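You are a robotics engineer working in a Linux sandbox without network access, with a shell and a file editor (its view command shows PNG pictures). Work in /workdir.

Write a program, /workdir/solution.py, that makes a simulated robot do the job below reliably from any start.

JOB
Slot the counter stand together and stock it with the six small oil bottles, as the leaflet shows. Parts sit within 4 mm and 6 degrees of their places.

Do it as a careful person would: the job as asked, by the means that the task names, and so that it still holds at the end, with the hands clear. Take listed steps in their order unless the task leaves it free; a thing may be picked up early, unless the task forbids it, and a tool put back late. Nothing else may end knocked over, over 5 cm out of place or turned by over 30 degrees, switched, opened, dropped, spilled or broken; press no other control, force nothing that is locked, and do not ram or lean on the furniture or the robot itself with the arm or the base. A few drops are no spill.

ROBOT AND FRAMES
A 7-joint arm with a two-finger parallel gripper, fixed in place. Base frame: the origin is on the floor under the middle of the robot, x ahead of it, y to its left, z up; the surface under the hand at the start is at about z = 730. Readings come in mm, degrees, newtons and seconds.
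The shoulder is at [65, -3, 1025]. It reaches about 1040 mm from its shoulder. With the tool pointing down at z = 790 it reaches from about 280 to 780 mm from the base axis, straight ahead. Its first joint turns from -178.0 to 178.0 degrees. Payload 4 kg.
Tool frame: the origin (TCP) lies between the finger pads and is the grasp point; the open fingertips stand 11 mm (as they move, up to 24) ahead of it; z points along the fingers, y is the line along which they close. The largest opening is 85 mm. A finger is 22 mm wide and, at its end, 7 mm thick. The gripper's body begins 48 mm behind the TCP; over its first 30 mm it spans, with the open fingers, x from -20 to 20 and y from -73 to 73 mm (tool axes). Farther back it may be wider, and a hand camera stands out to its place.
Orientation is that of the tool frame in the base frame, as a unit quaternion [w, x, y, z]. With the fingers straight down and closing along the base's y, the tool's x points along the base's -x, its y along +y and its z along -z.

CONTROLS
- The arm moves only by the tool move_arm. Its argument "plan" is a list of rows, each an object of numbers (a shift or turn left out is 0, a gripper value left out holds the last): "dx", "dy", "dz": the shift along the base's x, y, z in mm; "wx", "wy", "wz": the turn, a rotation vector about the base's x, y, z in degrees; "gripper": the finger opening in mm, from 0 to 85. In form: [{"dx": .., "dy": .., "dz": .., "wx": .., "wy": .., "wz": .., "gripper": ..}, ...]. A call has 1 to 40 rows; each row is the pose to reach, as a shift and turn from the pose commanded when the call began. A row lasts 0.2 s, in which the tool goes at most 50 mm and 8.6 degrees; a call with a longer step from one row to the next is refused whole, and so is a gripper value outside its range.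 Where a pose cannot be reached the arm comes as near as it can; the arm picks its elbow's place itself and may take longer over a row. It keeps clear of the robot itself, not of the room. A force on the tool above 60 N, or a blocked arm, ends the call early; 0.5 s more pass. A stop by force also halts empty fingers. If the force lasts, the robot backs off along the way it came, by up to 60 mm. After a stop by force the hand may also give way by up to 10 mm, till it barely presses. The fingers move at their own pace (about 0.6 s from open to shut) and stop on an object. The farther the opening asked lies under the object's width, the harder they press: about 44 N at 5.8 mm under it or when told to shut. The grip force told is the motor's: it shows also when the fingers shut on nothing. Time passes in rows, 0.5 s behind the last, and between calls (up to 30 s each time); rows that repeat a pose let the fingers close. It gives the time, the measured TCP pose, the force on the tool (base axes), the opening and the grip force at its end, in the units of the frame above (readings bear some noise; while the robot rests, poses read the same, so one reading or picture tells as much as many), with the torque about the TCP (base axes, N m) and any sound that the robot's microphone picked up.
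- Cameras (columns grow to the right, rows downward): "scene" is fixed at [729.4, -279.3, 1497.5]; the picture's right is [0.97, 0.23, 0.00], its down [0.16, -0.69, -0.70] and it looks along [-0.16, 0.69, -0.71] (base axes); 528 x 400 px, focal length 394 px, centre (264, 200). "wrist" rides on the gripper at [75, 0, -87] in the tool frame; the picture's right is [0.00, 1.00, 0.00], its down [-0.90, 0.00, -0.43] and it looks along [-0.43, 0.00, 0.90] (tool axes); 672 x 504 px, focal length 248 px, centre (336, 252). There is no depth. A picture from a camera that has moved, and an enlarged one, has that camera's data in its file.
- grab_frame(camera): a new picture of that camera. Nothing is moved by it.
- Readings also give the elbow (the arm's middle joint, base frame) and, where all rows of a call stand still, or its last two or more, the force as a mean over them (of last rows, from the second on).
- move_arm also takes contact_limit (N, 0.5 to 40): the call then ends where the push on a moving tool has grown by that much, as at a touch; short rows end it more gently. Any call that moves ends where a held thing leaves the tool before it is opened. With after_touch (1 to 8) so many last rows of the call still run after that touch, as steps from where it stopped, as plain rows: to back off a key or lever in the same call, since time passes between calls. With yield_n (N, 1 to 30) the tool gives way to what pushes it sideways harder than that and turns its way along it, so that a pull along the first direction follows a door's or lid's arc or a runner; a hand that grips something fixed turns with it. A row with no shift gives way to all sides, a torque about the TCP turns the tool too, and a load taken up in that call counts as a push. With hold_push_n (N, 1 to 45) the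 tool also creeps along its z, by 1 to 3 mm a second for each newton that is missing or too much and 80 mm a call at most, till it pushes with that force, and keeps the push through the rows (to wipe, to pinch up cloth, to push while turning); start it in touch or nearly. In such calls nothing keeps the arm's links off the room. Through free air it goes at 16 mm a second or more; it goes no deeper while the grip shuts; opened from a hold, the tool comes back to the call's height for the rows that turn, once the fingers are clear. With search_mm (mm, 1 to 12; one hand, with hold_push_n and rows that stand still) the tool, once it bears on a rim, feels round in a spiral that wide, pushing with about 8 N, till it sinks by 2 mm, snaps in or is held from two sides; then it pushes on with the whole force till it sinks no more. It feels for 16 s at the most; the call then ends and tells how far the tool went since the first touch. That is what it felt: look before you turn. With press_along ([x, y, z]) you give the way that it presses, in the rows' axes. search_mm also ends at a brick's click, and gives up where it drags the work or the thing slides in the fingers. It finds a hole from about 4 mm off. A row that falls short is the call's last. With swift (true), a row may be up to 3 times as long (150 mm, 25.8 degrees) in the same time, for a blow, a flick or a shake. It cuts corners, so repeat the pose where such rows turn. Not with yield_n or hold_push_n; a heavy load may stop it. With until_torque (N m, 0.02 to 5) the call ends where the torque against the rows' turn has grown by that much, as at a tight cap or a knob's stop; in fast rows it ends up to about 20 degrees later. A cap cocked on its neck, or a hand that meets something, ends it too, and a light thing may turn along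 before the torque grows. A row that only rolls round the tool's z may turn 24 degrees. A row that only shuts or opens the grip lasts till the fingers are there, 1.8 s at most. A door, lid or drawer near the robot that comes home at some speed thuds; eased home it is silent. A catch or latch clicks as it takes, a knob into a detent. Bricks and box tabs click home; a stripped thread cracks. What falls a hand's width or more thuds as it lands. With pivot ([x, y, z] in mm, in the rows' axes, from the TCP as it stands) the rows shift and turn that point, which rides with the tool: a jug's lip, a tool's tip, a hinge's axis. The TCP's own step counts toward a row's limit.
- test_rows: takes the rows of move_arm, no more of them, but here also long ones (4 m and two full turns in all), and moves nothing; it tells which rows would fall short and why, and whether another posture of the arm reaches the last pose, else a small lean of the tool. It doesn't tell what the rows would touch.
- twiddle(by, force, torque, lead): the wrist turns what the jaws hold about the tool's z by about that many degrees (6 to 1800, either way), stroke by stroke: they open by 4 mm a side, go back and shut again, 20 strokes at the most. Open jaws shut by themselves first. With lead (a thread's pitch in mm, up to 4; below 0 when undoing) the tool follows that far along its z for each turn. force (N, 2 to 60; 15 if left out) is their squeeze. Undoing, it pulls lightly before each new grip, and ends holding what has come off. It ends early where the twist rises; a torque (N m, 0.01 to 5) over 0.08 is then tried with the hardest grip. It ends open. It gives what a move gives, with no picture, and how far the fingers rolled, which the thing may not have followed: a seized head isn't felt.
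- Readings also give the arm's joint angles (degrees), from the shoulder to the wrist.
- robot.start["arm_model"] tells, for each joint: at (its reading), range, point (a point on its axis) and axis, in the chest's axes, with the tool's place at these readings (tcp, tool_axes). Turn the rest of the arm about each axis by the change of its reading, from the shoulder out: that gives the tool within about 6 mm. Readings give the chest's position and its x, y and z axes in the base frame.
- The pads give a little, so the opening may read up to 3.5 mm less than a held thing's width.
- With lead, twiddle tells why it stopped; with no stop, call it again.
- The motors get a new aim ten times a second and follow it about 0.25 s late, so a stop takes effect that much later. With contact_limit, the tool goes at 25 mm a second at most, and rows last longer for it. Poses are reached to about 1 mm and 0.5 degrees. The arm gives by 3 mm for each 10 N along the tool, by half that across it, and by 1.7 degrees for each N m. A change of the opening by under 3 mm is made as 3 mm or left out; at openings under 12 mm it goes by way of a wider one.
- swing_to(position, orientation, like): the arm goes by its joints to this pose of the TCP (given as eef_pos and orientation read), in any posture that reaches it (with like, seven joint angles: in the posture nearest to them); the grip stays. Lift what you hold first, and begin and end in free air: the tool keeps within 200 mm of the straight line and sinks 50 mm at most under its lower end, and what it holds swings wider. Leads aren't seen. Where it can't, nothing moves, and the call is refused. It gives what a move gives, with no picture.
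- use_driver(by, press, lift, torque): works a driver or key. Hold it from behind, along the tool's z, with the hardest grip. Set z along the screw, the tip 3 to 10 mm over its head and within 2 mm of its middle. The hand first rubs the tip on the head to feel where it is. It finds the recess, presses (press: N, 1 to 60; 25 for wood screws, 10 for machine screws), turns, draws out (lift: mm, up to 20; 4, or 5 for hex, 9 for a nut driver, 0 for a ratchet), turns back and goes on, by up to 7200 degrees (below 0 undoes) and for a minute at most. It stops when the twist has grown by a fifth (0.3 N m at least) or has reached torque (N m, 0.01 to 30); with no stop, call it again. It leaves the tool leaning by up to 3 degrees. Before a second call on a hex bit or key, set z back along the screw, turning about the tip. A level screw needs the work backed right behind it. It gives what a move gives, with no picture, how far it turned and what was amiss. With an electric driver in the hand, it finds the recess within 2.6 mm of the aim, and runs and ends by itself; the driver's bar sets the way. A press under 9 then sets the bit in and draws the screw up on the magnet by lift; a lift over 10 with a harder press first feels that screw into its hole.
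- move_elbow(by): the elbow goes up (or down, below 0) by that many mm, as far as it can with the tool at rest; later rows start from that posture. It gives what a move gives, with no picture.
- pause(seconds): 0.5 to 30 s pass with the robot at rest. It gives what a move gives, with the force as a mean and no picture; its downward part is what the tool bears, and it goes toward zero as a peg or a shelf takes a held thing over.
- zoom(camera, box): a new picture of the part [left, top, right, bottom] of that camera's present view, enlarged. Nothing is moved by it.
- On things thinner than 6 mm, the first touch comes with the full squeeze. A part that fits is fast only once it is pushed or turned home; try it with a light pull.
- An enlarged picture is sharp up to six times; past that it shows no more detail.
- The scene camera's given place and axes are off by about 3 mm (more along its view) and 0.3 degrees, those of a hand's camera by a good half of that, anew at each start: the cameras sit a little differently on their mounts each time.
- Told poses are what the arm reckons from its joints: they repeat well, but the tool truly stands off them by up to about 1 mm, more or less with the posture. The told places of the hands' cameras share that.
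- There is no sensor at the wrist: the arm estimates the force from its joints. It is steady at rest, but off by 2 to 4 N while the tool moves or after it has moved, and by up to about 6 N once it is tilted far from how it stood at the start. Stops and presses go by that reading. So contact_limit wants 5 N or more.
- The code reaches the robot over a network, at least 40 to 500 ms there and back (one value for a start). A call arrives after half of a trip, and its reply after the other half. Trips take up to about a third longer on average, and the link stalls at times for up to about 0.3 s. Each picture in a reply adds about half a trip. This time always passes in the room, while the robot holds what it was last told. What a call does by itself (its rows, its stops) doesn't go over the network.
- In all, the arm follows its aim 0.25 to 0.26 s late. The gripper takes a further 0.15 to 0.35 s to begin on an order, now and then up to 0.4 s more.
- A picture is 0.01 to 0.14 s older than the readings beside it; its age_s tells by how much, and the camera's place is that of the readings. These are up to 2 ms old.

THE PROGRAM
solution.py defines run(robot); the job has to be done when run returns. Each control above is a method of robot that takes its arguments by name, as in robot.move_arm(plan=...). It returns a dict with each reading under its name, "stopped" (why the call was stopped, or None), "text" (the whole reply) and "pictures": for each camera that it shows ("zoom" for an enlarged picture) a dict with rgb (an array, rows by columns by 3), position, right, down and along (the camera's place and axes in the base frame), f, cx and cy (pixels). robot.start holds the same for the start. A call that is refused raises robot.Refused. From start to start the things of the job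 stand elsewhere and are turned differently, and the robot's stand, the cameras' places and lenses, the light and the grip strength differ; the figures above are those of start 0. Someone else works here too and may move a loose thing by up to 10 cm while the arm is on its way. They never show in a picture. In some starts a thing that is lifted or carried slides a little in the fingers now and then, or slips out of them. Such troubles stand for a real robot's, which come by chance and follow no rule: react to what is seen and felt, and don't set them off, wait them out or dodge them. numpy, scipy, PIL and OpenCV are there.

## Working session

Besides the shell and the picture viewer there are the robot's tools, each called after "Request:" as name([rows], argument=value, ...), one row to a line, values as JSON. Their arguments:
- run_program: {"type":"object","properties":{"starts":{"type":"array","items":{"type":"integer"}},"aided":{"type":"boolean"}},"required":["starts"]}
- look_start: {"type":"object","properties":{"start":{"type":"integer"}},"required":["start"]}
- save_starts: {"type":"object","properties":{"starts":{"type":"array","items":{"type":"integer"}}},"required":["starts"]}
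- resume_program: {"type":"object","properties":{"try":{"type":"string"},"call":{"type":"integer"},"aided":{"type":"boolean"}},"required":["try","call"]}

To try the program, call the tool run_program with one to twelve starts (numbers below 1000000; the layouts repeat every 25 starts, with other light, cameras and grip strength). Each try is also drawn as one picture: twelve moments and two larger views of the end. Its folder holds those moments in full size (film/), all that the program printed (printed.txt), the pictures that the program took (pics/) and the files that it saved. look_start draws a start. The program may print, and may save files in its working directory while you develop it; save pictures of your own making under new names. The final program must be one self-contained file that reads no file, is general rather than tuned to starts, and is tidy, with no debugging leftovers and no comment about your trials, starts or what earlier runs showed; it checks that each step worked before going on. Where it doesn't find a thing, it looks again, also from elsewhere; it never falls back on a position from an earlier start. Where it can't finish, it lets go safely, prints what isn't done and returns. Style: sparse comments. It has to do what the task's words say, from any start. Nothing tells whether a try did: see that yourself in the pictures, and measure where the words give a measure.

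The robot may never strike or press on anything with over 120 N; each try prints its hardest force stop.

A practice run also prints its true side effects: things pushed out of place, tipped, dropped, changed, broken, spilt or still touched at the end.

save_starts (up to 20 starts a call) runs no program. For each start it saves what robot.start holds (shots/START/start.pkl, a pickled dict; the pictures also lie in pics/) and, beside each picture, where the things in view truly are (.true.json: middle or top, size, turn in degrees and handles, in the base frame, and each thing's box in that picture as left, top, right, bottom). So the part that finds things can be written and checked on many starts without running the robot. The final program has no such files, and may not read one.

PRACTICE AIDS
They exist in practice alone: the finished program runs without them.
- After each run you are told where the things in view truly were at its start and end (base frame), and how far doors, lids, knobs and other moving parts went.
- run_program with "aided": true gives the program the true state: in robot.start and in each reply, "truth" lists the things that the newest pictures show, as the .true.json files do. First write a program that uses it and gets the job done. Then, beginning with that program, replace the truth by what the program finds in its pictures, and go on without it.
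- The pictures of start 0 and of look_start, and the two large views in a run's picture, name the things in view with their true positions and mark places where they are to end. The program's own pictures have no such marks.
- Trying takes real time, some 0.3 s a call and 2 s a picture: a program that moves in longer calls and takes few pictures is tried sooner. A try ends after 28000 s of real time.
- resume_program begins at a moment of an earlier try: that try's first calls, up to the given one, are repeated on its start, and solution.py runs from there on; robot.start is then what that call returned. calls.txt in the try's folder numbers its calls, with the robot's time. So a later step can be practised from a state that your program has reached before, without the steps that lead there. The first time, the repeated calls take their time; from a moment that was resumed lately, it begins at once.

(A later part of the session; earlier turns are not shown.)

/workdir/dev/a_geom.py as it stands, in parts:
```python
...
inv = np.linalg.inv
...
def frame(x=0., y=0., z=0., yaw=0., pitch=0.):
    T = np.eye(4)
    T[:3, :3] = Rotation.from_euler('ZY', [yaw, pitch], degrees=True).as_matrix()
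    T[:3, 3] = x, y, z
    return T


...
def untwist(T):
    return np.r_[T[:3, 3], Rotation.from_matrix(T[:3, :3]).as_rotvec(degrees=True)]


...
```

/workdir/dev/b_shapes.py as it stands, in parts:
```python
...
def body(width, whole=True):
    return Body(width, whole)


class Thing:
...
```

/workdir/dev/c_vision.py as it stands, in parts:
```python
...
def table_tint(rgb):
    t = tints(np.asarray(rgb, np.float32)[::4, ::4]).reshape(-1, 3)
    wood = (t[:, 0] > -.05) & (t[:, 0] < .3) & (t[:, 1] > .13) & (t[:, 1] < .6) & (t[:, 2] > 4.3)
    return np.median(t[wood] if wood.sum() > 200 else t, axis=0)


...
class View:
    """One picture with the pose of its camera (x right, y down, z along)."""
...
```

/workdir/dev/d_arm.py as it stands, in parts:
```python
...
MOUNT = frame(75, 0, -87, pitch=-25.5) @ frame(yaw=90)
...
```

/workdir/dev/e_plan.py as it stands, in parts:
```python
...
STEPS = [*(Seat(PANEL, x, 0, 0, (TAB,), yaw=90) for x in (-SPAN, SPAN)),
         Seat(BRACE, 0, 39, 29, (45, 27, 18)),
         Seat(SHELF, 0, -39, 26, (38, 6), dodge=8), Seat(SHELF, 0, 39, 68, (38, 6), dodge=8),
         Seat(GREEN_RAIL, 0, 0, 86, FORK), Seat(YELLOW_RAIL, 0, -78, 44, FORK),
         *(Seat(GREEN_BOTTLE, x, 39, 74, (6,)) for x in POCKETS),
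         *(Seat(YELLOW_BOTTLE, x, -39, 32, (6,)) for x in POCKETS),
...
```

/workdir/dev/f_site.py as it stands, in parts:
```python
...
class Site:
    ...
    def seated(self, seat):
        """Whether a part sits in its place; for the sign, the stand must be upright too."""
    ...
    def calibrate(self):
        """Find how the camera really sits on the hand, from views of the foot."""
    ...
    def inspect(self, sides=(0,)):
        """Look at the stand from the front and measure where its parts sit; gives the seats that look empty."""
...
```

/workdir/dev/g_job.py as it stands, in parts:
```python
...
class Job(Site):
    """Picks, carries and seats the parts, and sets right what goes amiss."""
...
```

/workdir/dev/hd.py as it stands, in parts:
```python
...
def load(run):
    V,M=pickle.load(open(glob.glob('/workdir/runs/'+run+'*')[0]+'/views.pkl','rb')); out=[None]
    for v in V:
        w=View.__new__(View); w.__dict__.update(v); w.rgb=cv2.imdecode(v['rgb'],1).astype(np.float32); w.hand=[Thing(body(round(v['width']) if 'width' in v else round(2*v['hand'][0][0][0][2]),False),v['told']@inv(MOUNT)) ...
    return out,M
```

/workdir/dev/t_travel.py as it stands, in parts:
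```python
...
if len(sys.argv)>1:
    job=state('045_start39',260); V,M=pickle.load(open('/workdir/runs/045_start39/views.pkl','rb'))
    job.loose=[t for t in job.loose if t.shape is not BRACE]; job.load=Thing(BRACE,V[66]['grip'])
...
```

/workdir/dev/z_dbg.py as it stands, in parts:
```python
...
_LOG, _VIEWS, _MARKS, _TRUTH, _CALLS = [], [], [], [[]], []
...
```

```bash
cd /workdir && sed -n 135,370p dev/f_site.py | grep -v '#dbg'
```

```text
        """Enlarged pictures of a part that is between the fingers."""
        shape, camera = thing.shape, self.arm.pose @ MOUNT
        points = apply(thing.pose, shape.points)
        seen = apply(inv(camera), points)
        rows = seen[:, 1] / seen[:, 2]
        shown = (seen[:, 2] > 0) & (rows > -1) & (rows < .3)
        shown &= ~hidden(points, camera[:3, 3], thing.pose, shape.boxes, -1.3)
        if shown.sum() < 2:
            return [self.picture()]
        middle = (rows[shown].min() + rows[shown].max()) / 2
        halves = [shown] if shape.rounds else [shown & (rows < middle), shown & (rows >= middle)]
        return [self.picture(points[half]) for half in halves]

    def detect(self, views, shape, z, around, count, earlier=()):
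        """Up to `count` of a part that stands at height z or where it did before, and some doubtful ones."""
        search = Search(views, shape, self.screens())
        guesses = [t.pose for t in earlier if t.pose[2, 2] > .9999] + search.guesses(z, around, 600, count + 5)
        weighed = [search.weigh(guess, (10, 10, 0, 0, 0, 0 if shape.rounds else 4)) for guess in guesses]
        taken, found, doubtful = [t for t in self.surroundings() if t.shape is not RACK], [], []
        for merit, thing in ranked(weighed):
            merit += .25 * any(norm(thing.middle() - t.middle()) < 3 for t in earlier)
            if merit > .8 and not any(map(thing.overlaps, taken + found + doubtful)):
                (found if len(found) < count and merit > 1.2 else doubtful).append(thing)
        return found, doubtful

    def examine(self, guess):
        """Look at a spot from several sides; gives the part that lies there in whatever pose, or None."""
        shape, spot = guess.shape, guess.middle()
        radius, angle = norm(spot[:2] - SHOULDER[:2]), bearing(frame(*spot))
        stations = [station(max(radius + out, 380), angle + np.degrees(aside / radius), 1035, lean=lean)
                    for out, aside, lean in ((-40, -150, 20), (-170, 0, 25), (-40, 150, 20), (40, 0, 5))]
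        views = self.tour(stations, np.vstack([guess.points(), spot + ring(shape.radii.max() + 15, 0, 8)]))
        search = Search(views, shape, self.surroundings() if shape is SHELF else self.screens())
        flip = twist(np.r_[shape.middle, 180, 0, 0]) @ frame(*-shape.middle)
        poses = [t.pose for t in [guess] + Hull(search, spot, 180, 3).guesses(2)]
        weighed = [search.weigh(pose @ turn, shape.leeway) for pose in poses for turn in (np.eye(4), flip)]
        if shape in BOARDS:
            weighed += [search.weigh(t.pose @ frame(x), shape.leeway)
                        for _, t in ranked(weighed)[:2] for x in (-12, 12)]
        merit, thing = max(weighed, key=lambda w: w[0] + .1 * (shape is SHELF) * np.sign(w[1].pose[2, 2]))
        if merit > .82 and not any(thing.overlaps(t) for t in self.screens() if t.shape is shape):
            return settled(thing)

    def calibrate(self):
        """Find how the camera really sits on the hand, from views of the foot."""
        radius, angle = min(norm(self.base[:2, 3] - SHOULDER[:2]), 620), bearing(self.base)
        views = self.tour([station(radius + lean, angle, 1005, turn, lean)
                           for turn, lean in ((135, 0), (45, 0), (0, 25), (-45, 0), (-135, 0))],
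                          Thing(FOOT, self.base).points())
        start, x = fit(views, FOOT, self.base, (10, 10, 0, 0, 0, 3))[0], np.zeros(9)

        def foot(x):
            return start @ frame(x[6], x[7], 0, x[8])

        def misses(x):
            return np.concatenate([(e.offsets(foot(x), e.view.told @ twist(x[:6])) - offset) * merit
                                   for e, offset, merit in found] + [x[:6] * (.3, .3, .3, 3, 3, 3)])

        for gate in (6, 4, 2, 1, .8):
            sets = [Edges(view, FOOT, foot(x), gate) for view in views]
            found = [(e, *e.match(foot(x), gate)) for e in sets if e.count]
            x = least_squares(misses, x, loss='soft_l1', f_scale=.5).x
            for view in views:
                view.pose = view.told @ twist(x[:6])
        support = fit(views, FOOT, foot(x), (1, 1, 0, 0, 0, .3))[1]
        if support > .55:
            self.lens, self.base = twist(x[:6]), foot(x)
        return support > .55

    def find_foot(self):
        scene = self.robot.start['pictures']['scene']
        eye, along = np.array(scene['position']), np.array(scene['along'])
        angle = bearing(frame(*(eye + along * (TABLE - eye[2]) / along[2])))
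        for shift in (0, -40, 40, 0):
            self.base = None
            views = self.tour([station(560, angle + shift + a, 1090, lean=15) for a in (20, -20)])
            self.wood = table_tint(np.vstack([view.rgb for view in views]))
            found, doubtful = self.detect(views, FOOT, TABLE, station(560, angle + shift, 0)[:2, 3], 1)
            for foot in (found + doubtful)[:1]:
                self.base = foot.pose
                if self.calibrate():
                    if abs(wrap(yaw_of(self.base) + 90 - bearing(self.base))) > 90:
                        self.base = self.base @ frame(yaw=180)
                    return
        raise Trouble('the foot was not found')

    def find_stand(self, views):
        """Search for a stand that has been moved."""
        whole, rated = self.whole(), []
        for shape, T in [(FOOT, np.eye(4))] + [(s.shape, s.pose) for s in self.placed if not s.shape.rounds]:
            for pose in Search(views, shape, []).guesses(TABLE + T[2, 3], apply(self.base, T[:3, 3]), 220, 3):
                base = pose @ nearest_turn(shape, pose, self.base @ T) @ inv(T)
                if abs(wrap(yaw_of(base) - yaw_of(self.base))) < 90:
                    rated.append(fit(views, whole, base, (12, 12, 0, 0, 0, 4), rivals=2)[::-1])
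        if not rated or ranked(rated)[0][0] < .35:
            raise Trouble('the stand was not found again')
        self.base = ranked(rated)[0][1]

    def missing(self, shape):
        return sum(s.shape is shape and s not in self.placed for s in STEPS) - sum(t.shape is shape for t in self.loose)

    def take_stock(self):
        """Find the stand again, and all the parts that are not yet in it."""
        angle, views, earlier, doubtful = bearing(self.base), [], list(self.loose), []
        for fan in ([(560, -34, 15), (700, -20, 32), (560, 0, 15), (700, 20, 32), (560, 34, 15)],
                    [(620, 50, 25), (420, 22, 10), (420, -22, 10), (620, -50, 25)]):
            views += self.tour([station(r, angle + a, 1090, lean=lean) for r, a, lean in fan])
            if not self.sight_foot(views, 8):
                self.find_stand(views)
            for shape in KIT:
                self.loose = [t for t in self.loose if t.shape is not shape]
                if self.missing(shape):
                    found, weak = self.detect(views, shape, RACKED if shape in RACK_SLOTS else TABLE, self.base[:2, 3],
                                              self.missing(shape), [t for t in earlier if t.shape is shape])
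                    self.loose, doubtful = self.loose + found, weak[:1] + doubtful
            if not any(map(self.missing, KIT)):
                break
        for thing in self.loose:
            self.note_rack(thing)
        for shape in filter(self.missing, KIT):
            search = Search(views, shape, self.surroundings() if shape is SHELF else self.screens())
            guesses = Hull(search, self.base[:2, 3], 520, 6).guesses(4) + earlier + doubtful
            guesses += [Thing(shape, self.base @ seat.pose @ frame(z=z)) for seat in STEPS for z in (2, seat.ledge)
                        if seat.shape is shape and seat not in self.placed]
            seen = []
            for _, guess in ranked([search.weigh(t.pose, shape.leeway) for t in guesses if t.shape is shape])[:5]:
                known = [t for t in seen + self.screens() if t.shape is shape]
                if self.missing(shape) and not any(map(guess.overlaps, known)):
                    seen.append(guess)
                    self.loose += filter(None, [self.examine(guess)])
        if self.ground is None:
            points = np.vstack([t.points() for t in self.surroundings()])[:, :2]
            self.ground = cv2.convexHull(points.astype(np.float32))[:, 0]

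    def note_rack(self, thing):
        """Place a rack by a part that stands in it; its y points toward the foot."""
        if thing.shape not in RACK_SLOTS or abs(thing.pose[2, 3] - RACKED) > .01:
            return
        pose = thing.pose @ frame(yaw=0 if (inv(thing.pose) @ self.base)[1, 3] > 0 else 180)
        rack = Thing(RACK, pose @ frame(0, -RACK_SLOTS[thing.shape], TABLE - RACKED))
        apart = [norm(rack.middle() - other.middle()) for other in self.racks]
        if min(apart, default=np.inf) < 6:
            self.racks[np.argmin(apart)] = rack
        elif min(apart, default=np.inf) > 170 and len(self.racks) < 2:
            self.racks.append(rack)

    def sight(self, thing, views, spread):
        """Correct a loose part's place and heading from pictures; tells whether they show it."""
        shape = thing.shape
        turn = 0 if shape.rounds and thing.pose[2, 2] > .9 else spread / 2.5
        level = inv(thing.pose) @ frame(*thing.middle(), yaw_of(thing.pose))
        pose, support = fit(views, shape, thing.pose, (spread, spread, 0, 0, 0, turn), self.screens(thing), level)
        if support > .6:
            thing.pose = pose
        return support > .6

    def sight_foot(self, views, spread):
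        base, support = fit(views, FOOT, self.base, (spread, spread, 0, 0, 0, spread / 3), self.screens())
        if support > .5:
            self.base = base
        return support > .5

    def sight_stand(self):
        """Correct the stand's pose from a look past the hand."""
        whole, view = self.whole(), self.picture()
        screens = [t for t in self.screens() if t.shape.rounds] + ([self.carried()] if self.load else [])
        base, support = fit([view], whole, self.base, (5, 5, 0, 0, 0, 1.5), screens)
        if support < .5:
            raise Trouble('the stand is not where it was')
        self.base = base

    def sight_held(self, firm):
        """See where the part sits in the fingers; tells whether it is seen there."""
        shape, pose, support = self.load.shape, None, -1.
        views = self.close_up(self.carried())
        spread = ((9, 1.5, 9, 2, 8, 2) if not firm else (0, 1.5, 9, 0, 0, 1) if shape in BOARDS else
                  (.3, 1.5, 9, 1, 3, 0) if shape.rounds else (2, 1.5, 9, 1, 6, 1))
        for slid in (0, 12, 24):
            part = shifted(self.carried().pose, z=-slid)
            pads = inv(part) @ self.arm.pose @ frame(z=12)
            found = fit(views, shape, part, spread, pivot=frame(*pads[:3, 3]) if firm else pads)
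            if found[1] > support + .2 and (found[1] > .7 or not slid):
                pose, support = found
        if support > .5:
            self.load.pose = inv(self.arm.pose) @ pose
        return support > .5

    def inspect(self, sides=(0,)):
        """Look at the stand from the front and measure where its parts sit; gives the seats that look empty."""
        stations = []
        for x in sides:
            options = [self.base @ tool_at(x, -back, z, 90, lean)
                       for back, z, lean in ((160, 290, 38), (110, 310, 28), (50, 340, 18), (20, 340, 8))]
            stations.append(max(options, key=lambda tool: min(slack(tool), 10)))
        views = self.tour(stations, np.vstack([t.points() for t in [Thing(FOOT, self.base)] + self.built()]))
        if not self.sight_foot(views, 6) and not self.sight_foot(views, 20):
            raise Trouble('the stand is not where it was')
        empty = []
        for seat in filter(self.placed.__contains__, STEPS):
            shape = seat.shape
            spread = ((1, 1.5, 5, 6, 1.5, .5) if shape is PANEL else (2, 1.5, 6, 2, 2, .5) if shape is SHELF else
                      (2, 2, 6, 3, 3, 0) if shape.rounds else (3, 1, 8, 1.5, 3, .3))
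            guesses = [self.target(seat)]
            if norm(self.deviation(seat, self.base @ self.placed[seat])[:3]) > 2:
                guesses.append(self.placed[seat])
            pose, support = max((fit(views, shape, self.base @ guess, spread, self.screens(seat), frame(z=6))
                                 for guess in guesses), key=lambda result: result[1])
            if self.deviation(seat, pose)[2] < -1:  # no part can sit lower than its seat
                pose, support = fit(views, shape, self.base @ guesses[0], np.multiply(spread, (1, 1, 0, 1, 1, 1)),
                                    self.screens(seat), frame(z=6))
            if support > .4:
                self.placed[seat] = inv(self.base) @ pose
            else:
                empty.append(seat)
        return empty
```

```bash
cd /workdir && for d in runs/04[23]_* runs/051_*; do echo "$d: $(grep -E 'stage seat|lean \[|plumbed' $d/log.txt | sed -E 's/^\[[0-9|]+\] +//; s/stage seat (.*) [0-9]+/<\1>/; s/lean (\[[^]]*\]).*/\1/; s/plumbed (-?[0-9.]{1,4}).*/P\1/' | tr '\n' ' ' | sed -E 's/.*<yellow rail>//; s/<(green|yellow) bottle>/b/g; s/, /,/g' | cut -c1-260)"; done; sed -n 135,220p dev/e_plan.py; cat dev/z_dbg.py | head -80
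```

```text
runs/042_start18:  [0.2,-0.4] b [0.1,-0.4] b [-0.1,-0.1] b [-0.2,0.1] b [-0.2,0.1] b [0.2,-0.1] [0.1,-0.0] [0.1,0.0] b [0.1,0.1] <sign board> [0.1,-0.1] [0.1,-0.1] 
runs/042_start19:  [0.6,-0.1] b [0.5,-0.1] b [0.5,-0.2] b [0.4,-0.0] b [0.5,0.0] b [0.4,0.0] [0.5,-0.0] [0.4,0.1] b [0.4,0.0] <sign board> [-0.0,-0.2] [-0.2,-0.2] 
runs/042_start20:  [0.3,-0.3] b [0.2,-0.4] b [0.3,-0.3] b [0.3,-0.1] b [0.2,-0.1] b [0.2,-0.0] b [0.2,0.1] <sign board> [0.3,-0.1] [0.3,-0.0] 
runs/042_start21:  [-0.1,-0.4] b [-0.2,-0.3] b [-0.4,-0.3] b [-0.3,-0.2] b [-0.3,-0.2] [-0.3,-0.2] b [-0.3,-0.2] b [-0.4,-0.2] <sign board> [-0.2,-0.2] [-0.1,0.0] 
runs/042_start22:  [0.7,0.1] b [0.6,0.1] b [0.6,0.1] b [0.6,0.2] b [0.6,0.2] b [0.6,0.2] b [0.6,0.2] <sign board> [0.4,0.0] [0.4,0.1] 
runs/042_start39:  [0.2,-0.3] b [-0.0,-0.3] b [-0.1,-0.3] b [-0.1,-0.1] b [-0.1,0.0] b [-0.0,-0.1] b [-0.1,-0.0] [0.1,0.0] [0.0,0.0] <sign board> [0.2,-0.1] [0.1,-0.1] 
runs/043_start100:  [1.0,0.1] b [0.9,0.1] b [0.9,0.1] b [0.9,0.2] b [0.9,0.2] b [0.9,0.2] b [0.9,0.2] P-9.94 P0 P0 [0.3,0.5] <sign board> [0.4,0.0] [0.4,0.1] 
runs/043_start101:  [0.5,-0.0] b [0.5,-0.0] b [0.4,-0.1] b [0.5,0.1] b [0.4,0.1] b [0.4,0.1] b [0.5,0.1] <sign board> [0.4,-0.0] [0.4,0.1] 
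runs/043_start102:  [0.1,-0.6] b [-0.1,-0.6] b [-0.0,-0.6] b [-0.1,-0.4] b [-0.2,-0.4] b [-0.1,-0.4] b [-0.1,-0.2] <sign board> [0.1,-0.2] [0.1,-0.0] 
runs/043_start103:  [1.0,0.3] b [0.9,0.2] b [1.0,0.3] b [1.2,0.4] b [0.9,0.4] b [0.9,0.4] b [1.0,0.4] [1.0,0.4] [0.9,0.3] [0.9,0.4] b [0.8,0.4] <sign board> [0.1,-0.2] [0.1,-0.1] 
runs/043_start104:  [0.6,-0.2] b [0.4,-0.3] b [0.3,-0.2] b [0.3,-0.0] b [0.3,-0.0] b [0.3,-0.0] b [0.3,0.1] <sign board> [0.1,-0.2] [0.1,-0.2] 
runs/043_start105:  [0.9,0.2] b [0.8,0.3] b [0.8,0.3] b [0.8,0.5] b [0.7,0.4] b [0.7,0.4] b [0.7,0.4] <sign board> [0.4,0.4] [0.5,0.6] 
runs/051_start109:  [0.8,-0.0] b [0.7,0.1] b [0.8,0.0] b [0.7,0.2] b [0.7,0.2] b [0.6,0.2] b [0.6,0.3] <sign board> [0.8,0.3] [0.8,0.4] 
runs/051_start110:  [0.3,-0.4] b [0.3,-0.4] b [0.2,-0.3] b [0.2,-0.4] b [0.3,-0.2] b [0.3,-0.2] b [0.3,-0.2] b [0.2,-0.1] b [0.2,-0.1] b [0.4,-0.1] b [0.2,-0.0] <sign board> [0.3,0.0] [0.3,0.0] 
runs/051_start111:  [0.2,-0.7] b [0.1,-0.6] b [0.1,-0.6] b [0.1,-0.3] b [0.1,-0.3] b [0.1,-0.3] b [0.1,-0.4] b [0.1,-0.4] b [0.1,-0.2] <sign board> [0.2,-0.2] [0.1,-0.2] 
runs/051_start112:  [0.4,-0.1] b [0.2,-0.1] b [0.2,-0.1] b [0.2,0.2] b [0.2,0.1] b [0.2,0.2] b [0.1,0.2] <sign board> [0.0,-0.1] [-0.1,-0.1] 
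runs/051_start113:  [0.7,0.0] b [0.5,0.1] b [0.5,0.0] b [0.5,0.1] b [0.4,0.1] b [0.4,0.1] b [0.5,0.2] <sign board> [0.4,0.1] [0.5,-0.1] 
runs/051_start114:  [1.2,0.2] b [1.1,0.3] b [1.0,0.2] b [1.1,0.5] b [1.0,0.5] b [1.0,0.5] b [1.0,0.5] P-10.3 P0 P0 [-0.2,0.1] <sign board> [0.2,0.0] [0.1,0.0] 


def nearest_turn(shape, place, pose):
    return max(turns(shape), key=lambda turn: np.sum((place @ turn)[:3, :3] * pose[:3, :3]))


def workable(base, margin):
    """Whether the arm reaches every seat of a stand at this pose."""
    def spare(seat, turn):
        tool = base @ seat.pose @ turn @ grips(seat.shape)[0].tool
        return min(slack(tool), slack(shifted(tool, z=seat.depth + 14)))
    return all(max(spare(seat, turn) for turn in turns(seat.shape)) > margin for seat in STEPS if not seat.shape.rounds)


def strain(pose, grip, rise):
    """How badly it suits the arm to hold a part at a pose, and to come there from above."""
    tool, hand = pose @ grip.tool, body(grip.opening).wire
    if np.any(apply(tool, hand)[:, 2] < TABLE + np.where(hand[:, 2] < -40, 5, .5)):
        return np.inf
    spare = min(slack(tool), slack(shifted(tool, z=rise)))
    above = (within_reach(shifted(tool, z=z)) for z in (50, 100, 160) if tool[2, 3] + z < 1000)
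    if spare <= 0 or any(slack(T) < -5 for T in above):
        return np.inf
    return max(0, 20 - spare) / 10 + abs(roll(tool)) / 120 + twisted(tool)


def room(pose, grip, things):
    """The least gap, up to 12 mm, that forearm and open hand leave to things on the way to a part at a pose."""
    tool, away = pose @ grip.tool, pose[:3, :3] @ grip.away
    axis = forearm(tool)
    least = min([12.] + [box_distance(apply(inv(t.pose), axis), t.shape.boxes) - 60 for t in things])
    near = [t for t in things if norm(t.middle()[:2] - apply(tool, (0, 0, -100))[:2]) < 350]
    for shift, thing in itertools.product((0 * away, .2 * away, .5 * away, away, away + (0, 0, 45)), near):
        if least > 1:
            least = gap(body(grip.opening), within_reach(shifted(tool, *shift)), thing.shape, thing.pose, least)
    return least


def strays(poses, riders, things):
    """Whether what rides with the tool meets a thing where the arm's limits take it off these poses."""
    astray = [real for T, real in zip(poses, map(attainable, poses)) if norm(untwist(inv(T) @ real)) > 10]
    return any(gap(rider.shape, T @ rider.pose, thing.shape, thing.pose, 4) < 4
               for T, rider, thing in itertools.product(astray, riders, things))


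def blocked(thing, shift, things):
    """Whether a part, moved by a shift, would run into one of these things."""
    steps = np.linspace(0, shift, int(norm(shift) / 8) + 2)[1:]
    for other in things:
        least = gap(thing.shape, thing.pose, other.shape, other.pose, 4) - 1.5
        if any(gap(thing.shape, shifted(thing.pose, *step), other.shape, other.pose, 4) < least for step in steps):
            return True
    return False


def headroom(points, things, floor, margin):
    """How far points have to rise to pass over a height and these things."""
    rise = floor - points[:, 2].min()
    for thing in things:
        longest = thing.pose[:3, np.argmax(norm(thing.pose[:2, :3], axis=0) * (thing.shape.high - thing.shape.low))]
        flat = frame(*thing.pose[:2, 3], 0, np.degrees(np.arctan2(longest[1], longest[0])))
        p = apply(inv(flat), points)
        for box in thing.shape.boxes:
            c = apply(inv(flat) @ thing.pose, corners(box))
            over = np.all((p[:, :2] > c[:, :2].min(0) - 16) & (p[:, :2] < c[:, :2].max(0) + 16), axis=1)
            if over.any():
                rise = max(rise, c[:, 2].max() + margin - p[over, 2].min())
    return rise


def on_floor(shape, pose, floor):
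    return shifted(pose, z=floor - apply(pose, np.vstack([shape.wire, shape.points]))[:, 2].min())


def settled(thing):
    """The part laid exactly level on the table or in a rack, if it nearly lies so."""
    shape, pose, middle = thing.shape, thing.pose, thing.middle()
    if shape.rounds:
        pose = pose @ frame(yaw=np.degrees(np.arctan2(-pose[2, 1], -pose[2, 0])))
    axis = pose[:3, np.abs(pose[2, :3]).argmax()]
    level = twist(np.r_[middle, np.degrees(np.cross(axis * np.sign(axis[2]), (0, 0, 1)))]) @ frame(*-middle) @ pose
    for floor in (TABLE, RACKED):
        rest = on_floor(shape, level, floor)
        if norm(apply(rest, shape.wire) - apply(pose, shape.wire), axis=1).max() < (6.5 if shape.rounds else 3.5):
            return Thing(shape, rest)
    return Thing(shape, pose)


import pickle, time, resource
_STATES = {}
_ALLSTEPS = list(STEPS)
np.set_printoptions(precision=2, suppress=True, linewidth=200)
_LOG, _VIEWS, _MARKS, _TRUTH, _CALLS = [], [], [], [[]], []
_NAMES = {'stand foot': FOOT, 'side panel': PANEL, 'cross brace': BRACE, 'yellow price rail': YELLOW_RAIL,
          'green price rail': GREEN_RAIL, 'sign board': SIGN, 'bottle shelf': SHELF,
          'small palm oil bottle': YELLOW_BOTTLE, 'small coconut oil bottle': GREEN_BOTTLE}


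def log(*a):
    _LOG.append(f'[{len(_VIEWS)}|{len(_CALLS)}] ' + ' '.join(str(x) for x in a))


def keep(job, view):
    view.index = len(_VIEWS)
    _VIEWS.append((dict(rgb=cv2.imencode('.jpg', view.rgb.astype(np.uint8), [1, 97, cv2.IMWRITE_JPEG_SAMPLING_FACTOR, cv2.IMWRITE_JPEG_SAMPLING_FACTOR_444])[1], told=view.told, pose=view.pose, f=view.f, centre=view.centre, wood=view.wood), job.arm.reply.get('time'), job.load and job.load.shape.name, job.load and job.load.pose, job.base, job.arm.width))


def mark(view, shape, pose, others=()):
    i = view.index
    e = Edges(view, shape, pose, 1, others)
    _MARKS.append((i, shape.name, pose, e.pixels))


def snap(job):
    _STATES[len(_CALLS)] = dict(base=job.base, ground=job.ground, racks=[t.pose for t in job.racks], loose=[(KIT.index(t.shape), t.pose) for t in job.loose],
                                placed={_ALLSTEPS.index(s): T for s, T in job.placed.items()})


def truth(job, shape):
    return [(t['centre'], t['yaw'], t['tilt']) for t in _TRUTH[-1] if _NAMES.get(t['name']) is shape]


def off(job, shape, pose):
    d = [(np.array(c) - apply(pose, shape.middle), tilt) for c, yaw, tilt in truth(job, shape)]
    if not d:
        return ''
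    e, tilt = min(d, key=lambda d: norm(d[0]))
    return f'err {(e @ pose[:3, :3]).round(1)} tilt {tilt}'


class Spy:
    def __init__(self, robot):
        self.robot, self.start, self.Refused = robot, robot.start, robot.Refused

    def __getattr__(self, name):
        def call(**k):
            r = getattr(self.robot, name)(**k)
            _CALLS.append(name)
            if name in ('zoom', 'grab_frame'):
                _TRUTH.append(r.get('truth') or [])
            if 'sound' in r.get('text', '') or 'heard' in r.get('text', ''):
                log('   SOUND', [l for l in r['text'].splitlines() if 'sound' in l or 'heard' in l])
            return r
        return call


def dump(job):
    open('log.txt', 'w').write('\n'.join(_LOG) + '\n')
    V = [dict(v, width=w,
              time=t, held=h, grip=g, base=b) for v, t, h, g, b, w in _VIEWS]
    pickle.dump((V, _MARKS), open('views.pkl', 'wb'))
    pickle.dump(_TRUTH[1:], open('truth.pkl', 'wb'))
    print([l[:90] for l in _LOG if 'TROUBLE' in l][:6], len(job.placed), 'done')
    print('views', len(V), 'time', job.arm.reply.get('time'), 'cpu', round(time.process_time()), 'MB', resource.getrusage(0).ru_maxrss // 1024)
    pickle.dump(_STATES, open('states.pkl', 'wb'))


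def tell(job):
    job.robot.pause(seconds=2)
    r = job.robot.grab_frame(camera='scene')
    for t in r.get('truth') or []:
        if t['name'] in _NAMES and t['tilt'] > 3:
            log('   LIES', t['name'], t['centre'], t['yaw'], t['tilt'])
            print('lies', t['name'], t['centre'], t['tilt'])
```

```bash
cd /workdir && grep -v '#dbg' dev/c_vision.py | sed -n 1,215p; ls dev; cat runs/053_start118/pics/709_zoom.json
```

```text
# ---------------------------------------------------------------- pictures

def tints(rgb):
    """Log ratios of red to green and green to blue, and log brightness."""
    v = np.log(rgb + 8.)
    return np.stack([v[..., 0] - v[..., 1], v[..., 1] - v[..., 2], v.mean(-1)], -1)


def table_tint(rgb):
    t = tints(np.asarray(rgb, np.float32)[::4, ::4]).reshape(-1, 3)
    wood = (t[:, 0] > -.05) & (t[:, 0] < .3) & (t[:, 1] > .13) & (t[:, 1] < .6) & (t[:, 2] > 4.3)
    return np.median(t[wood] if wood.sum() > 200 else t, axis=0)


def likeness(rgb, colour, wood):
    """How well pixels match a colour (0 to 1), judged against the table's wood."""
    def ramp(v, zero, one):
        return np.clip((v - zero) / (one - zero), 0, 1)
    rg, gb, light = np.moveaxis(tints(rgb) - wood.astype(np.float32), -1, 0)
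    name = COLOURS[colour]
    if name == 'red':
        return ramp(rg, .18, .32) * ramp(gb, .12, .0)
    if name == 'blue':
        return ramp(gb, -.24, -.34) * ramp(rg, -.04, -.12)
    if name == 'green':
        return ramp(rg, -.1, -.2) * ramp(gb, -.2, -.08)
    if name == 'yellow':
        return ramp(gb, .1, .28) * ramp(rg, -.08, 0) * ramp(rg, .35, .25)
    if name == 'white':
        return ramp(gb, -.08, -.14) * ramp(light, -.6, -.3) * ramp(rg, .03, -.03) * ramp(rg, -.24, -.16)
    if name == 'black':
        return ramp(light, -.35, -.6) * ramp(rg, .05, -.01) * ramp(rg, -.24, -.16) * ramp(gb, .02, -.08)
    return ramp(light, -.1, -.3) * ramp(gb, .06, -.01) * ramp(rg, -.09, -.03) * ramp(rg, .3, .2)


class View:
    """One picture with the pose of its camera (x right, y down, z along)."""

    def __init__(self, picture, wood):
        u, _, vt = np.linalg.svd(np.array([picture[k] for k in ('right', 'down', 'along')], float).T)
        self.told = np.eye(4)
        self.told[:3, :3], self.told[:3, 3] = u @ vt, picture['position']
        self.pose = self.told
        self.f, self.centre = picture['f'], np.array([picture['cx'], picture['cy']]) - .5
        self.rgb = np.asarray(picture['rgb'], np.float32)
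        self.wood = wood
        self.hand = []

    def project(self, points, pose=None):
        pose = self.pose if pose is None else pose
        q = (np.asarray(points, float) - pose[:3, 3]) @ pose[:3, :3]
        return q[..., :2] / np.maximum(q[..., 2:], 1.) * self.f + self.centre

    def shows(self, pixels, margin=0):
        h, w = self.rgb.shape[:2]
        return np.all((pixels >= margin) & (pixels <= (w - 1 - margin, h - 1 - margin)), axis=-1)

    def free_sight(self, things, colour):
        """How far each pixel sees past known things; not at all where one of this colour shows."""
        patches = []
        for thing in things:
            for box in thing.shape.boxes:
                points = apply(thing.pose, corners(box))
                near = norm(points - self.pose[:3, 3], axis=1).min() * (thing.shape.colour != colour)
                patches.append((near, self.project(points).clip(-9999, 9999).round().astype(np.int32)))
        depth = np.full(self.rgb.shape[:2], 9999, np.float32)
        for near, outline in sorted(patches, key=lambda patch: -patch[0]):
            cv2.fillConvexPoly(depth, cv2.convexHull(outline), float(near))
        return cv2.erode(depth, np.ones((3, 3), np.uint8))


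def hidden(points, eye, pose, boxes, grow):
    """Which points the boxes of a body at `pose` hide from the eye."""
    T = inv(pose)
    p = apply(T, points)[:, None]
    d = apply(T, eye) - p
    d[np.abs(d) < 1e-9] = 1e-9
    a, b = (boxes[:, 0::2] - grow - p) / d, (boxes[:, 1::2] + grow - p) / d
    enter, leave = np.minimum(a, b).max(2), np.maximum(a, b).min(2)
    return ((enter < leave) & (leave > 0) & (enter < 1)).any(1)


def limbs(shape, eye):
    """The edges along which the round stretches of a shape meet the eye."""
    out = []
    for radius, low, high in shape.rounds:
        if norm(eye[:2]) > 1.3 * radius:
            for way in (1, -1):
                a = np.arctan2(eye[1], eye[0]) + way * np.arccos(radius / norm(eye[:2]))
                n = np.array([np.cos(a), np.sin(a), 0.])
                ahead = .3 * way * np.array([n[1], -n[0], 0.])
                out += edge(n * radius + (0, 0, low), n * radius + (0, 0, high), n + ahead, n - ahead, 2.)
    return out


class Edges:
    """The edges of a shape that a view should show, with the peaks of contrast found across each."""

    def __init__(self, view, shape, pose, reach, others=()):
        self.view = view
        eye = apply(inv(pose), view.pose[:3, 3])
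        points, tangents, n1, n2, colours = shape.points, shape.tangents, shape.n1, shape.n2, shape.colours
        extra = limbs(shape, eye)
        if extra:
            points, tangents, n1, n2 = (np.vstack([a, b]) for a, b in zip((points, tangents, n1, n2), zip(*extra)))
            colours = np.full(len(points), shape.colour)
        distance = norm(eye - points, axis=1)
        f1, f2 = ((n * (eye - points)).sum(1) / distance for n in (n1, n2))
        world = apply(pose, points)
        pixels = view.project(world)
        keep = (np.maximum(f1, f2) > .03) & view.shows(pixels, 4)
        keep[keep] = ~hidden(points[keep], eye, np.eye(4), shape.boxes, -1.3)
        for thing in [*view.hand, *others]:
            keep[keep] = ~hidden(world[keep], view.pose[:3, 3], thing.pose, thing.shape.boxes, .3)
        self.points, self.pixels, self.scale = points[keep], pixels[keep], view.f / distance[keep]
        self.count = len(self.points)
        if not self.count:
            return
        along = view.project(apply(pose, self.points + tangents[keep] * .1)) - self.pixels
        along /= norm(along, axis=1)[:, None] + 1e-9
        self.normals = along[:, ::-1] * (1, -1)
        front = np.where((f1 > f2)[:, None], n2, n1) + .01 * (n1 + n2)
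        outward = view.project(apply(pose, self.points + front[keep] * .1)) - self.pixels
        self.normals *= np.where((outward * self.normals).sum(1) < 0, -1, 1)[:, None]
        self.outline = np.minimum(f1, f2)[keep] < 0
        half = int(min(200, reach * self.scale.max() + 8))
        lines = self.pixels[:, None] + np.arange(-half, half + 1)[:, None] * self.normals[:, None]
        rgb = 0
        for t in (-2, -1, 0, 1, 2):
            at = (lines + t * along[:, None]).astype(np.float32)
            rgb += cv2.remap(view.rgb, at[..., 0], at[..., 1], cv2.INTER_LINEAR, borderMode=cv2.BORDER_REPLICATE) / 5
        slope = norm(ndimage.gaussian_filter1d(rgb, 1.1, axis=1, order=1), axis=2) * view.shows(lines)
        own = np.zeros_like(slope)
        for colour in np.unique(colours[keep]):
            rows = colours[keep] == colour
            own[rows] = likeness(rgb[rows], colour, view.wood)
        within, beyond = np.maximum(np.roll(own, 2, axis=1), np.roll(own, 4, axis=1)), np.roll(own, -3, axis=1)
        within = np.where(self.outline[:, None], within * (1 - .4 * beyond), np.maximum(within, beyond))
        before, after = np.roll(slope, 1, axis=1), np.roll(slope, -1, axis=1)
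        merit = slope ** 2 / (slope ** 2 + (1 + .025 * rgb.mean(2)) ** 2) * (.25 + .75 * within)
        merit *= (slope > before) & (slope >= after)
        merit[:, [0, 1, 2, 3, -3, -2, -1]] = 0
        place = np.arange(-half, half + 1) + .5 * (before - after) / np.minimum(before - 2 * slope + after, -1e-6)
        best = np.argsort(-merit, axis=1)[:, :8]
        self.peaks, self.merit = (np.take_along_axis(a, best, 1) for a in (place.clip(-half, half), merit))

    def offsets(self, pose, camera=None):
        """How far each sample moves across its edge, in pixels."""
        return ((self.view.project(apply(pose, self.points), camera) - self.pixels) * self.normals).sum(1)

    def match(self, pose, gate):
        """The likeliest contrast peak within `gate` mm of each sample: its offset and merit."""
        away = self.peaks - self.offsets(pose)[:, None]
        fitting = self.merit * np.clip(1 - (away / np.maximum(gate * self.scale, 1.8)[:, None]) ** 2, 0, 1)
        best = np.arange(self.count), fitting.argmax(1)
        return self.peaks[best], self.merit[best] * (fitting[best] > 0)


def settle(J, peaks, merit, widths, x, prior):
    """Draw each row of x toward where samples that move by J @ x lie on contrast peaks; gives them best first."""
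    rows = np.arange(len(J))
    for width in widths:
        away = peaks - (x @ J.T)[..., None]
        fitting = merit / (1 + (away / width[:, None]) ** 2) ** 2
        k = fitting.argmax(2)
        weight = np.take_along_axis(fitting, k[..., None], 2)[..., 0]
        score = weight.mean(1) - .01 * ((x + prior) ** 2).sum(1)
        weight = weight / width ** 2
        normal = np.einsum('mr,ri,rj->mij', weight, J, J, optimize=True) + 3 * np.eye(len(prior))
        x = np.linalg.solve(normal, ((weight * peaks[rows, k]) @ J - 3 * prior)[..., None])[..., 0]
        order = np.argsort(-score)[:max(20, len(x) * 2 // 3)]
        x, score = x[order], score[order]
    return x, score


def fit(views, shape, pose, spread, others=(), pivot=None, rivals=3):
    """Shift and turn a shape by up to `spread`, in its own axes or a pivot's, till its edges lie on those seen.

    Gives the pose and the share of the outline that the pictures bear out.
    """
    spread = np.array(spread, float)
    free = np.flatnonzero(spread)
    centre = frame(*shape.middle) if pivot is None else pivot
    travel = spread * np.r_[1, 1, 1, np.radians(np.abs(shape.radii @ centre[:3, :3] ** 2))]

    def moved(x):
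        v = np.zeros(6)
        v[free] = x * spread[free]
        return pose @ centre @ twist(v) @ inv(centre)

    def measure(x, reach):
        sets = [e for e in (Edges(view, shape, moved(x), reach, others) for view in views) if e.count]
        if sum(e.count for e in sets) < 20:
            return None
        steps = [moved(x + .01 * d) for d in np.eye(len(free))]
        J = np.vstack([np.stack([e.offsets(T) for T in steps], 1) / .01 for e in sets])
        return J, *(np.concatenate([getattr(e, name) for e in sets]) for name in ('peaks', 'merit', 'scale', 'outline'))

    def refine(x):
        for widths in ((1., .7, .5), (.4, .3, .3, .3)):
            found = measure(x, 2.5)
            if not found:
                return -1., x, 0.
            J, peaks, merit, scale, outline = found
            (step,), (score,) = settle(J, peaks, merit, [np.hypot(.7, w * scale) for w in widths], 0 * x[None], x)
            x = x + step
        close = np.abs(peaks - (J @ step)[:, None]) < np.hypot(.9, .45 * scale)[:, None]
        return score, x, float((close & (merit > .35)).any(1)[outline].sum() / max(outline.sum(), 20))

    zero = np.zeros(len(free))
    found = measure(zero, norm(travel))
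    if not found:
        return pose, 0.
    J, peaks, merit, scale, _ = (a[::1 + len(a) // 300] for a in found)
a_geom.py
b_shapes.py
base.py
build.py
c_vision.py
d_arm.py
e_plan.py
exp.py
f_site.py
g_job.py
hd.py
lg.sh
lib.py
mkres.py
mont.py
p_A.py
p_B.py
p_C.py
p_brace.py
p_drop.py
p_mon.py
p_noplumb.py
p_rail.py
p_resume.py
p_sing.py
p_state.py
p_stop.py
p_three.py
p_x1.py
p_x2.py
sum.sh
t_cal.py
t_cal2.py
t_col.py
t_det.py
t_fit.py
t_flow.py
t_foot.py
t_foot2.py
t_onfoot.py
t_plan.py
t_travel.py
t_tumble.py
tr.py
util.py
vw.py
x_motion0.py
z_dbg.py
{"position": [332.9, 333.5, 1133.9], "right": [0.6183, -0.786, -0.0028], "down": [-0.7681, -0.6036, -0.2137], "along": [0.1663, 0.1342, -0.9769], "f": 484.3, "cx": 150.4, "cy": 439.5, "age_s": 0.084}
```

```bash
cd /workdir && cat dev/t_flow.py | head -30; cat > dev/t_rep.py <<'E'
import sys, json, glob, numpy as np
from PIL import Image
exec(open('/workdir/dev/base.py').read()) if False else None
src=''.join(open(f).read() for f in sorted(glob.glob('/workdir/dev/[a-g]_*.py')))+open('/workdir/dev/z_dbg.py').read()
exec(src)
D='/workdir/runs/'+sys.argv[1]+'/pics/'
def pic(i):
    f=glob.glob(D+'%03d_[zw]*.png'%i)[0]
    p=json.load(open(f[:-4]+'.json')); p['rgb']=np.array(Image.open(f).convert('RGB')); return p
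job=Job.__new__(Job); job.lens=np.eye(4); job.loose=[]; job.racks=[]; job.placed={}; job.load=None
job.wood=table_tint(np.vstack([pic(8)['rgb'],pic(12)['rgb']]))
def view(i):
    v=View(pic(i),job.wood); v.pose=v.told@job.lens
    v.hand=[Thing(body(30,False),v.told@inv(MOUNT))]
    return v
def feed(*ids):
    job.tour=lambda *a: [view(i) for i in ids]
job.base=frame(624,443,730,-52); feed(17,21,25,28,32); job.calibrate()
print(untwist(job.lens), job.base[:3,3])
job.base=frame(512,358,730,-52)
job.placed={s:s.pose for s in STEPS[:-1]}
for ids in [(644,),(667,),(670,),(709,712,715),(769,772,775),(813,)]:
    _LOG.clear(); feed(*ids); e=job.inspect()
    print(ids,[STEPS.index(s) for s in e],[STEPS.index(s) for s in job.placed if not job.seated(s)]); print('\n'.join(l for l in _LOG if 'green' in l or 'panel' in l))
E
OMP_NUM_THREADS=1 python dev/t_rep.py 053_start118
```

```text
# dry run of the whole plan; python t_flow.py FIRST LAST [N moved variants]
import sys
_a=sys.argv[1:]; __name__='x'
exec(open('/workdir/dev/t_plan.py').read().replace("    for _ in range(20):\n        if not workable(job.base,8): job.base=job.base@frame(y=-8)\n",""))
class Fake(Arm):
    def __init__(self,T,w): self.aim=self.pose=T; self.width=w; self.rows=[]
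    def follow(self,poses,**k): self.rows+=poses; self.aim=self.pose=poses[-1] if poses else self.aim
def trips(job,thing,seat,stage,grip,pose,place,out):
    job.arm=Fake(station(480,bearing(job.base),1090),grip.opening)
    try:
        job.travel(within_reach(pose@frame(*grip.away)@grip.tool))
        job.loose.remove(thing); job.load=Thing(thing.shape,inv(grip.tool)); job.arm=Fake(shifted(pose@grip.tool,z=24),grip.width)
        try: job.travel(shifted(place,z=seat.depth+20 if stage=='seat' else 36)@grip.tool)
        finally: job.loose.append(thing); job.load=None
    except Trouble as e: out.append('STRAY')
def flow(job):
    out=[]
    def handle(thing,seat,stage,grip,pose,place):
        trips(job,thing,seat,stage,grip,pose,place,out)
        out.append(f"{stage[0]}{lean(grip.tool)}" if stage=='seat' else f"[{stage} {thing.shape.name} {thing.middle()[:2].round()}>{apply(place,thing.shape.middle)[:2].round()}]")
        job.loose.remove(thing)
        if stage=='seat': job.placed[seat]=seat.pose
        else: job.loose.append(Thing(thing.shape,place))
    def drag(thing):
        g,pull,_=job.plan_drag(thing); out.append(f"[DRAG {thing.shape.name} {pull.round()}]"); thing.pose=shifted(thing.pose,*pull)
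    job.handle,job.drag,job.doubted=handle,drag,None
    for _ in range(5):
        if workable(job.base,3): break
        rim,tool,pull,way=job.plan_pull(); cost=_LOG[-1].split()[-1]
        c=way and job.to_table(way[0],[Thing(FOOT,shifted(job.base,*pull))])
[-1.63 -0.55  2.78 -0.18 -0.01  0.12] [622.34 442.72 730.  ]Traceback (most recent call last):
  File "/workdir/dev/t_rep.py", line 23, in <module>
    _LOG.clear(); feed(*ids); e=job.inspect()
                                ~~~~~~~~~~~^^
  File "<string>", line 1446, in inspect
  File "<string>", line 2099, in mark
AttributeError: 'View' object has no attribute 'index'
```

```bash
cd /workdir && sed -i 's/^exec(src)$/exec(src); mark=lambda *a:0/' dev/t_rep.py && OMP_NUM_THREADS=1 python dev/t_rep.py 053_start118; grep -n "BOTTLE\|def bottle" -A8 dev/b_shapes.py | head -60
```

```text
[-1.63 -0.55  2.78 -0.18 -0.01  0.12] [622.34 442.72 730.  ]
(644,) [2] []
[0|0]   sits side panel [-0.57 -0.03  0.05  0.86  0.2  -0.01] 0.91 
[0|0]   sits side panel [-0.41 -0.12 -0.22  0.23  0.23  0.2 ] 0.88 
[0|0]   sits green rail [ 0.82 -0.14 -0.13  0.06 -0.02  0.09] 0.93 
[0|0]   sits green bottle [-0.17  1.23  0.    0.53  0.27 -0.  ] 0.72 
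[0|0]   sits green bottle [ 0.73  0.64  0.    0.52  0.05 -0.  ] 0.82 
[0|0]   sits green bottle [ 1.54  0.09  0.    0.41 -0.23 -0.  ] 0.67 
(667,) [2] [5]
[0|0]   sits side panel [-0.45 -0.09 -0.04  0.16  0.27 -0.06] 0.9 
[0|0]   sits side panel [-0.34  0.27 -0.21  0.39  0.31  0.29] 0.87 
[0|0]   sits green rail [0.25 0.17 3.92 0.08 2.28 0.01] 0.93 
[0|0]   sits green bottle [-0.69  1.29  0.    0.53  0.24  0.  ] 0.7 
[0|0]   sits green bottle [0.12 0.77 0.   0.49 0.06 0.  ] 0.81 
[0|0]   sits green bottle [ 0.94  0.37  0.    0.44 -0.22  0.  ] 0.67 
(670,) [2] [5]
[0|0]   sits side panel [-0.53 -0.14  0.08  0.15  0.31 -0.06] 0.9 
[0|0]   sits side panel [-0.36  0.36 -0.05  0.42  0.26  0.31] 0.89 
[0|0]   sits green rail [ 0.27  0.16  4.03  0.07  2.28 -0.  ] 0.94 
[0|0]   sits green bottle [-0.65  1.42  0.    0.54  0.22 -0.  ] 0.78 
[0|0]   sits green bottle [0.17 0.84 0.   0.48 0.06 0.  ] 0.87 
[0|0]   sits green bottle [ 0.99  0.43  0.    0.42 -0.19 -0.  ] 0.7 
(709, 712, 715) [] [5, 9]
[0|0]   sits side panel [-0.54 -0.2   0.49  0.18  0.17 -0.07] 0.86 
[0|0]   sits side panel [-0.39  0.57  0.44  0.35  0.08  0.27] 0.85 
[0|0]   sits green rail [0.29 0.04 4.31 0.08 2.45 0.09] 0.95 
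[0|0]   sits green bottle [-0.45  0.47  1.78  0.79  0.32  0.  ] 0.66 
[0|0]   sits green bottle [ 0.14 -0.1   1.87  0.77  0.06  0.  ] 0.68 
[0|0]   sits green bottle [ 0.58 -0.53  2.3   0.85 -0.21  0.  ] 0.6 
(769, 772, 775) [] [5]
[0|0]   sits side panel [-0.44 -0.07  0.46  0.19  0.19 -0.11] 0.87 
[0|0]   sits side panel [-0.34  0.33  0.42  0.3   0.05  0.32] 0.89 
[0|0]   sits green rail [0.27 0.08 4.27 0.11 2.45 0.04] 0.95 
[0|0]   sits green bottle [-0.45  0.51  1.4   0.67  0.28  0.  ] 0.67 
[0|0]   sits green bottle [ 0.17 -0.02  1.61  0.73  0.04  0.  ] 0.69 
[0|0]   sits green bottle [ 0.77 -0.44  1.84  0.76 -0.32 -0.  ] 0.61 
(813,) [2] [5]
[0|0]   sits side panel [-0.42  0.03  0.26  0.23  0.22 -0.05] 0.92 
[0|0]   sits side panel [-0.41  0.19  0.13  0.1   0.28  0.23] 0.92 
[0|0]   sits green rail [-0.03  0.17  3.63  0.02  2.05  0.01] 0.96 
[0|0]   sits green bottle [-0.73  1.43  0.    0.49  0.23 -0.  ] 0.76 
[0|0]   sits green bottle [ 0.16  0.87  0.    0.46  0.03 -0.  ] 0.85 
[0|0]   sits green bottle [-0.19  0.28  0.    0.42 -0.16 -0.  ] 0.7 
187:GREEN_BOTTLE = make_bottle('green bottle', 'green')
188:YELLOW_BOTTLE = make_bottle('yellow bottle', 'yellow')
189-RACK = Shape('rack', 'white', prism(rectangle(-50, 50, -60, 60), 2, 0, 12),
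190-             [(-50, 50, -60, 60, 0, 12), (-41, -29, -60, 60, 12, 24), (29, 41, -60, 60, 12, 24)])
191-
192-
193-def fingertip(width):
194-    """How far the fingertips stand ahead of the TCP."""
195-    return np.sqrt(57. ** 2 - (width / 2 - 6) ** 2) - 32.8
196-
```

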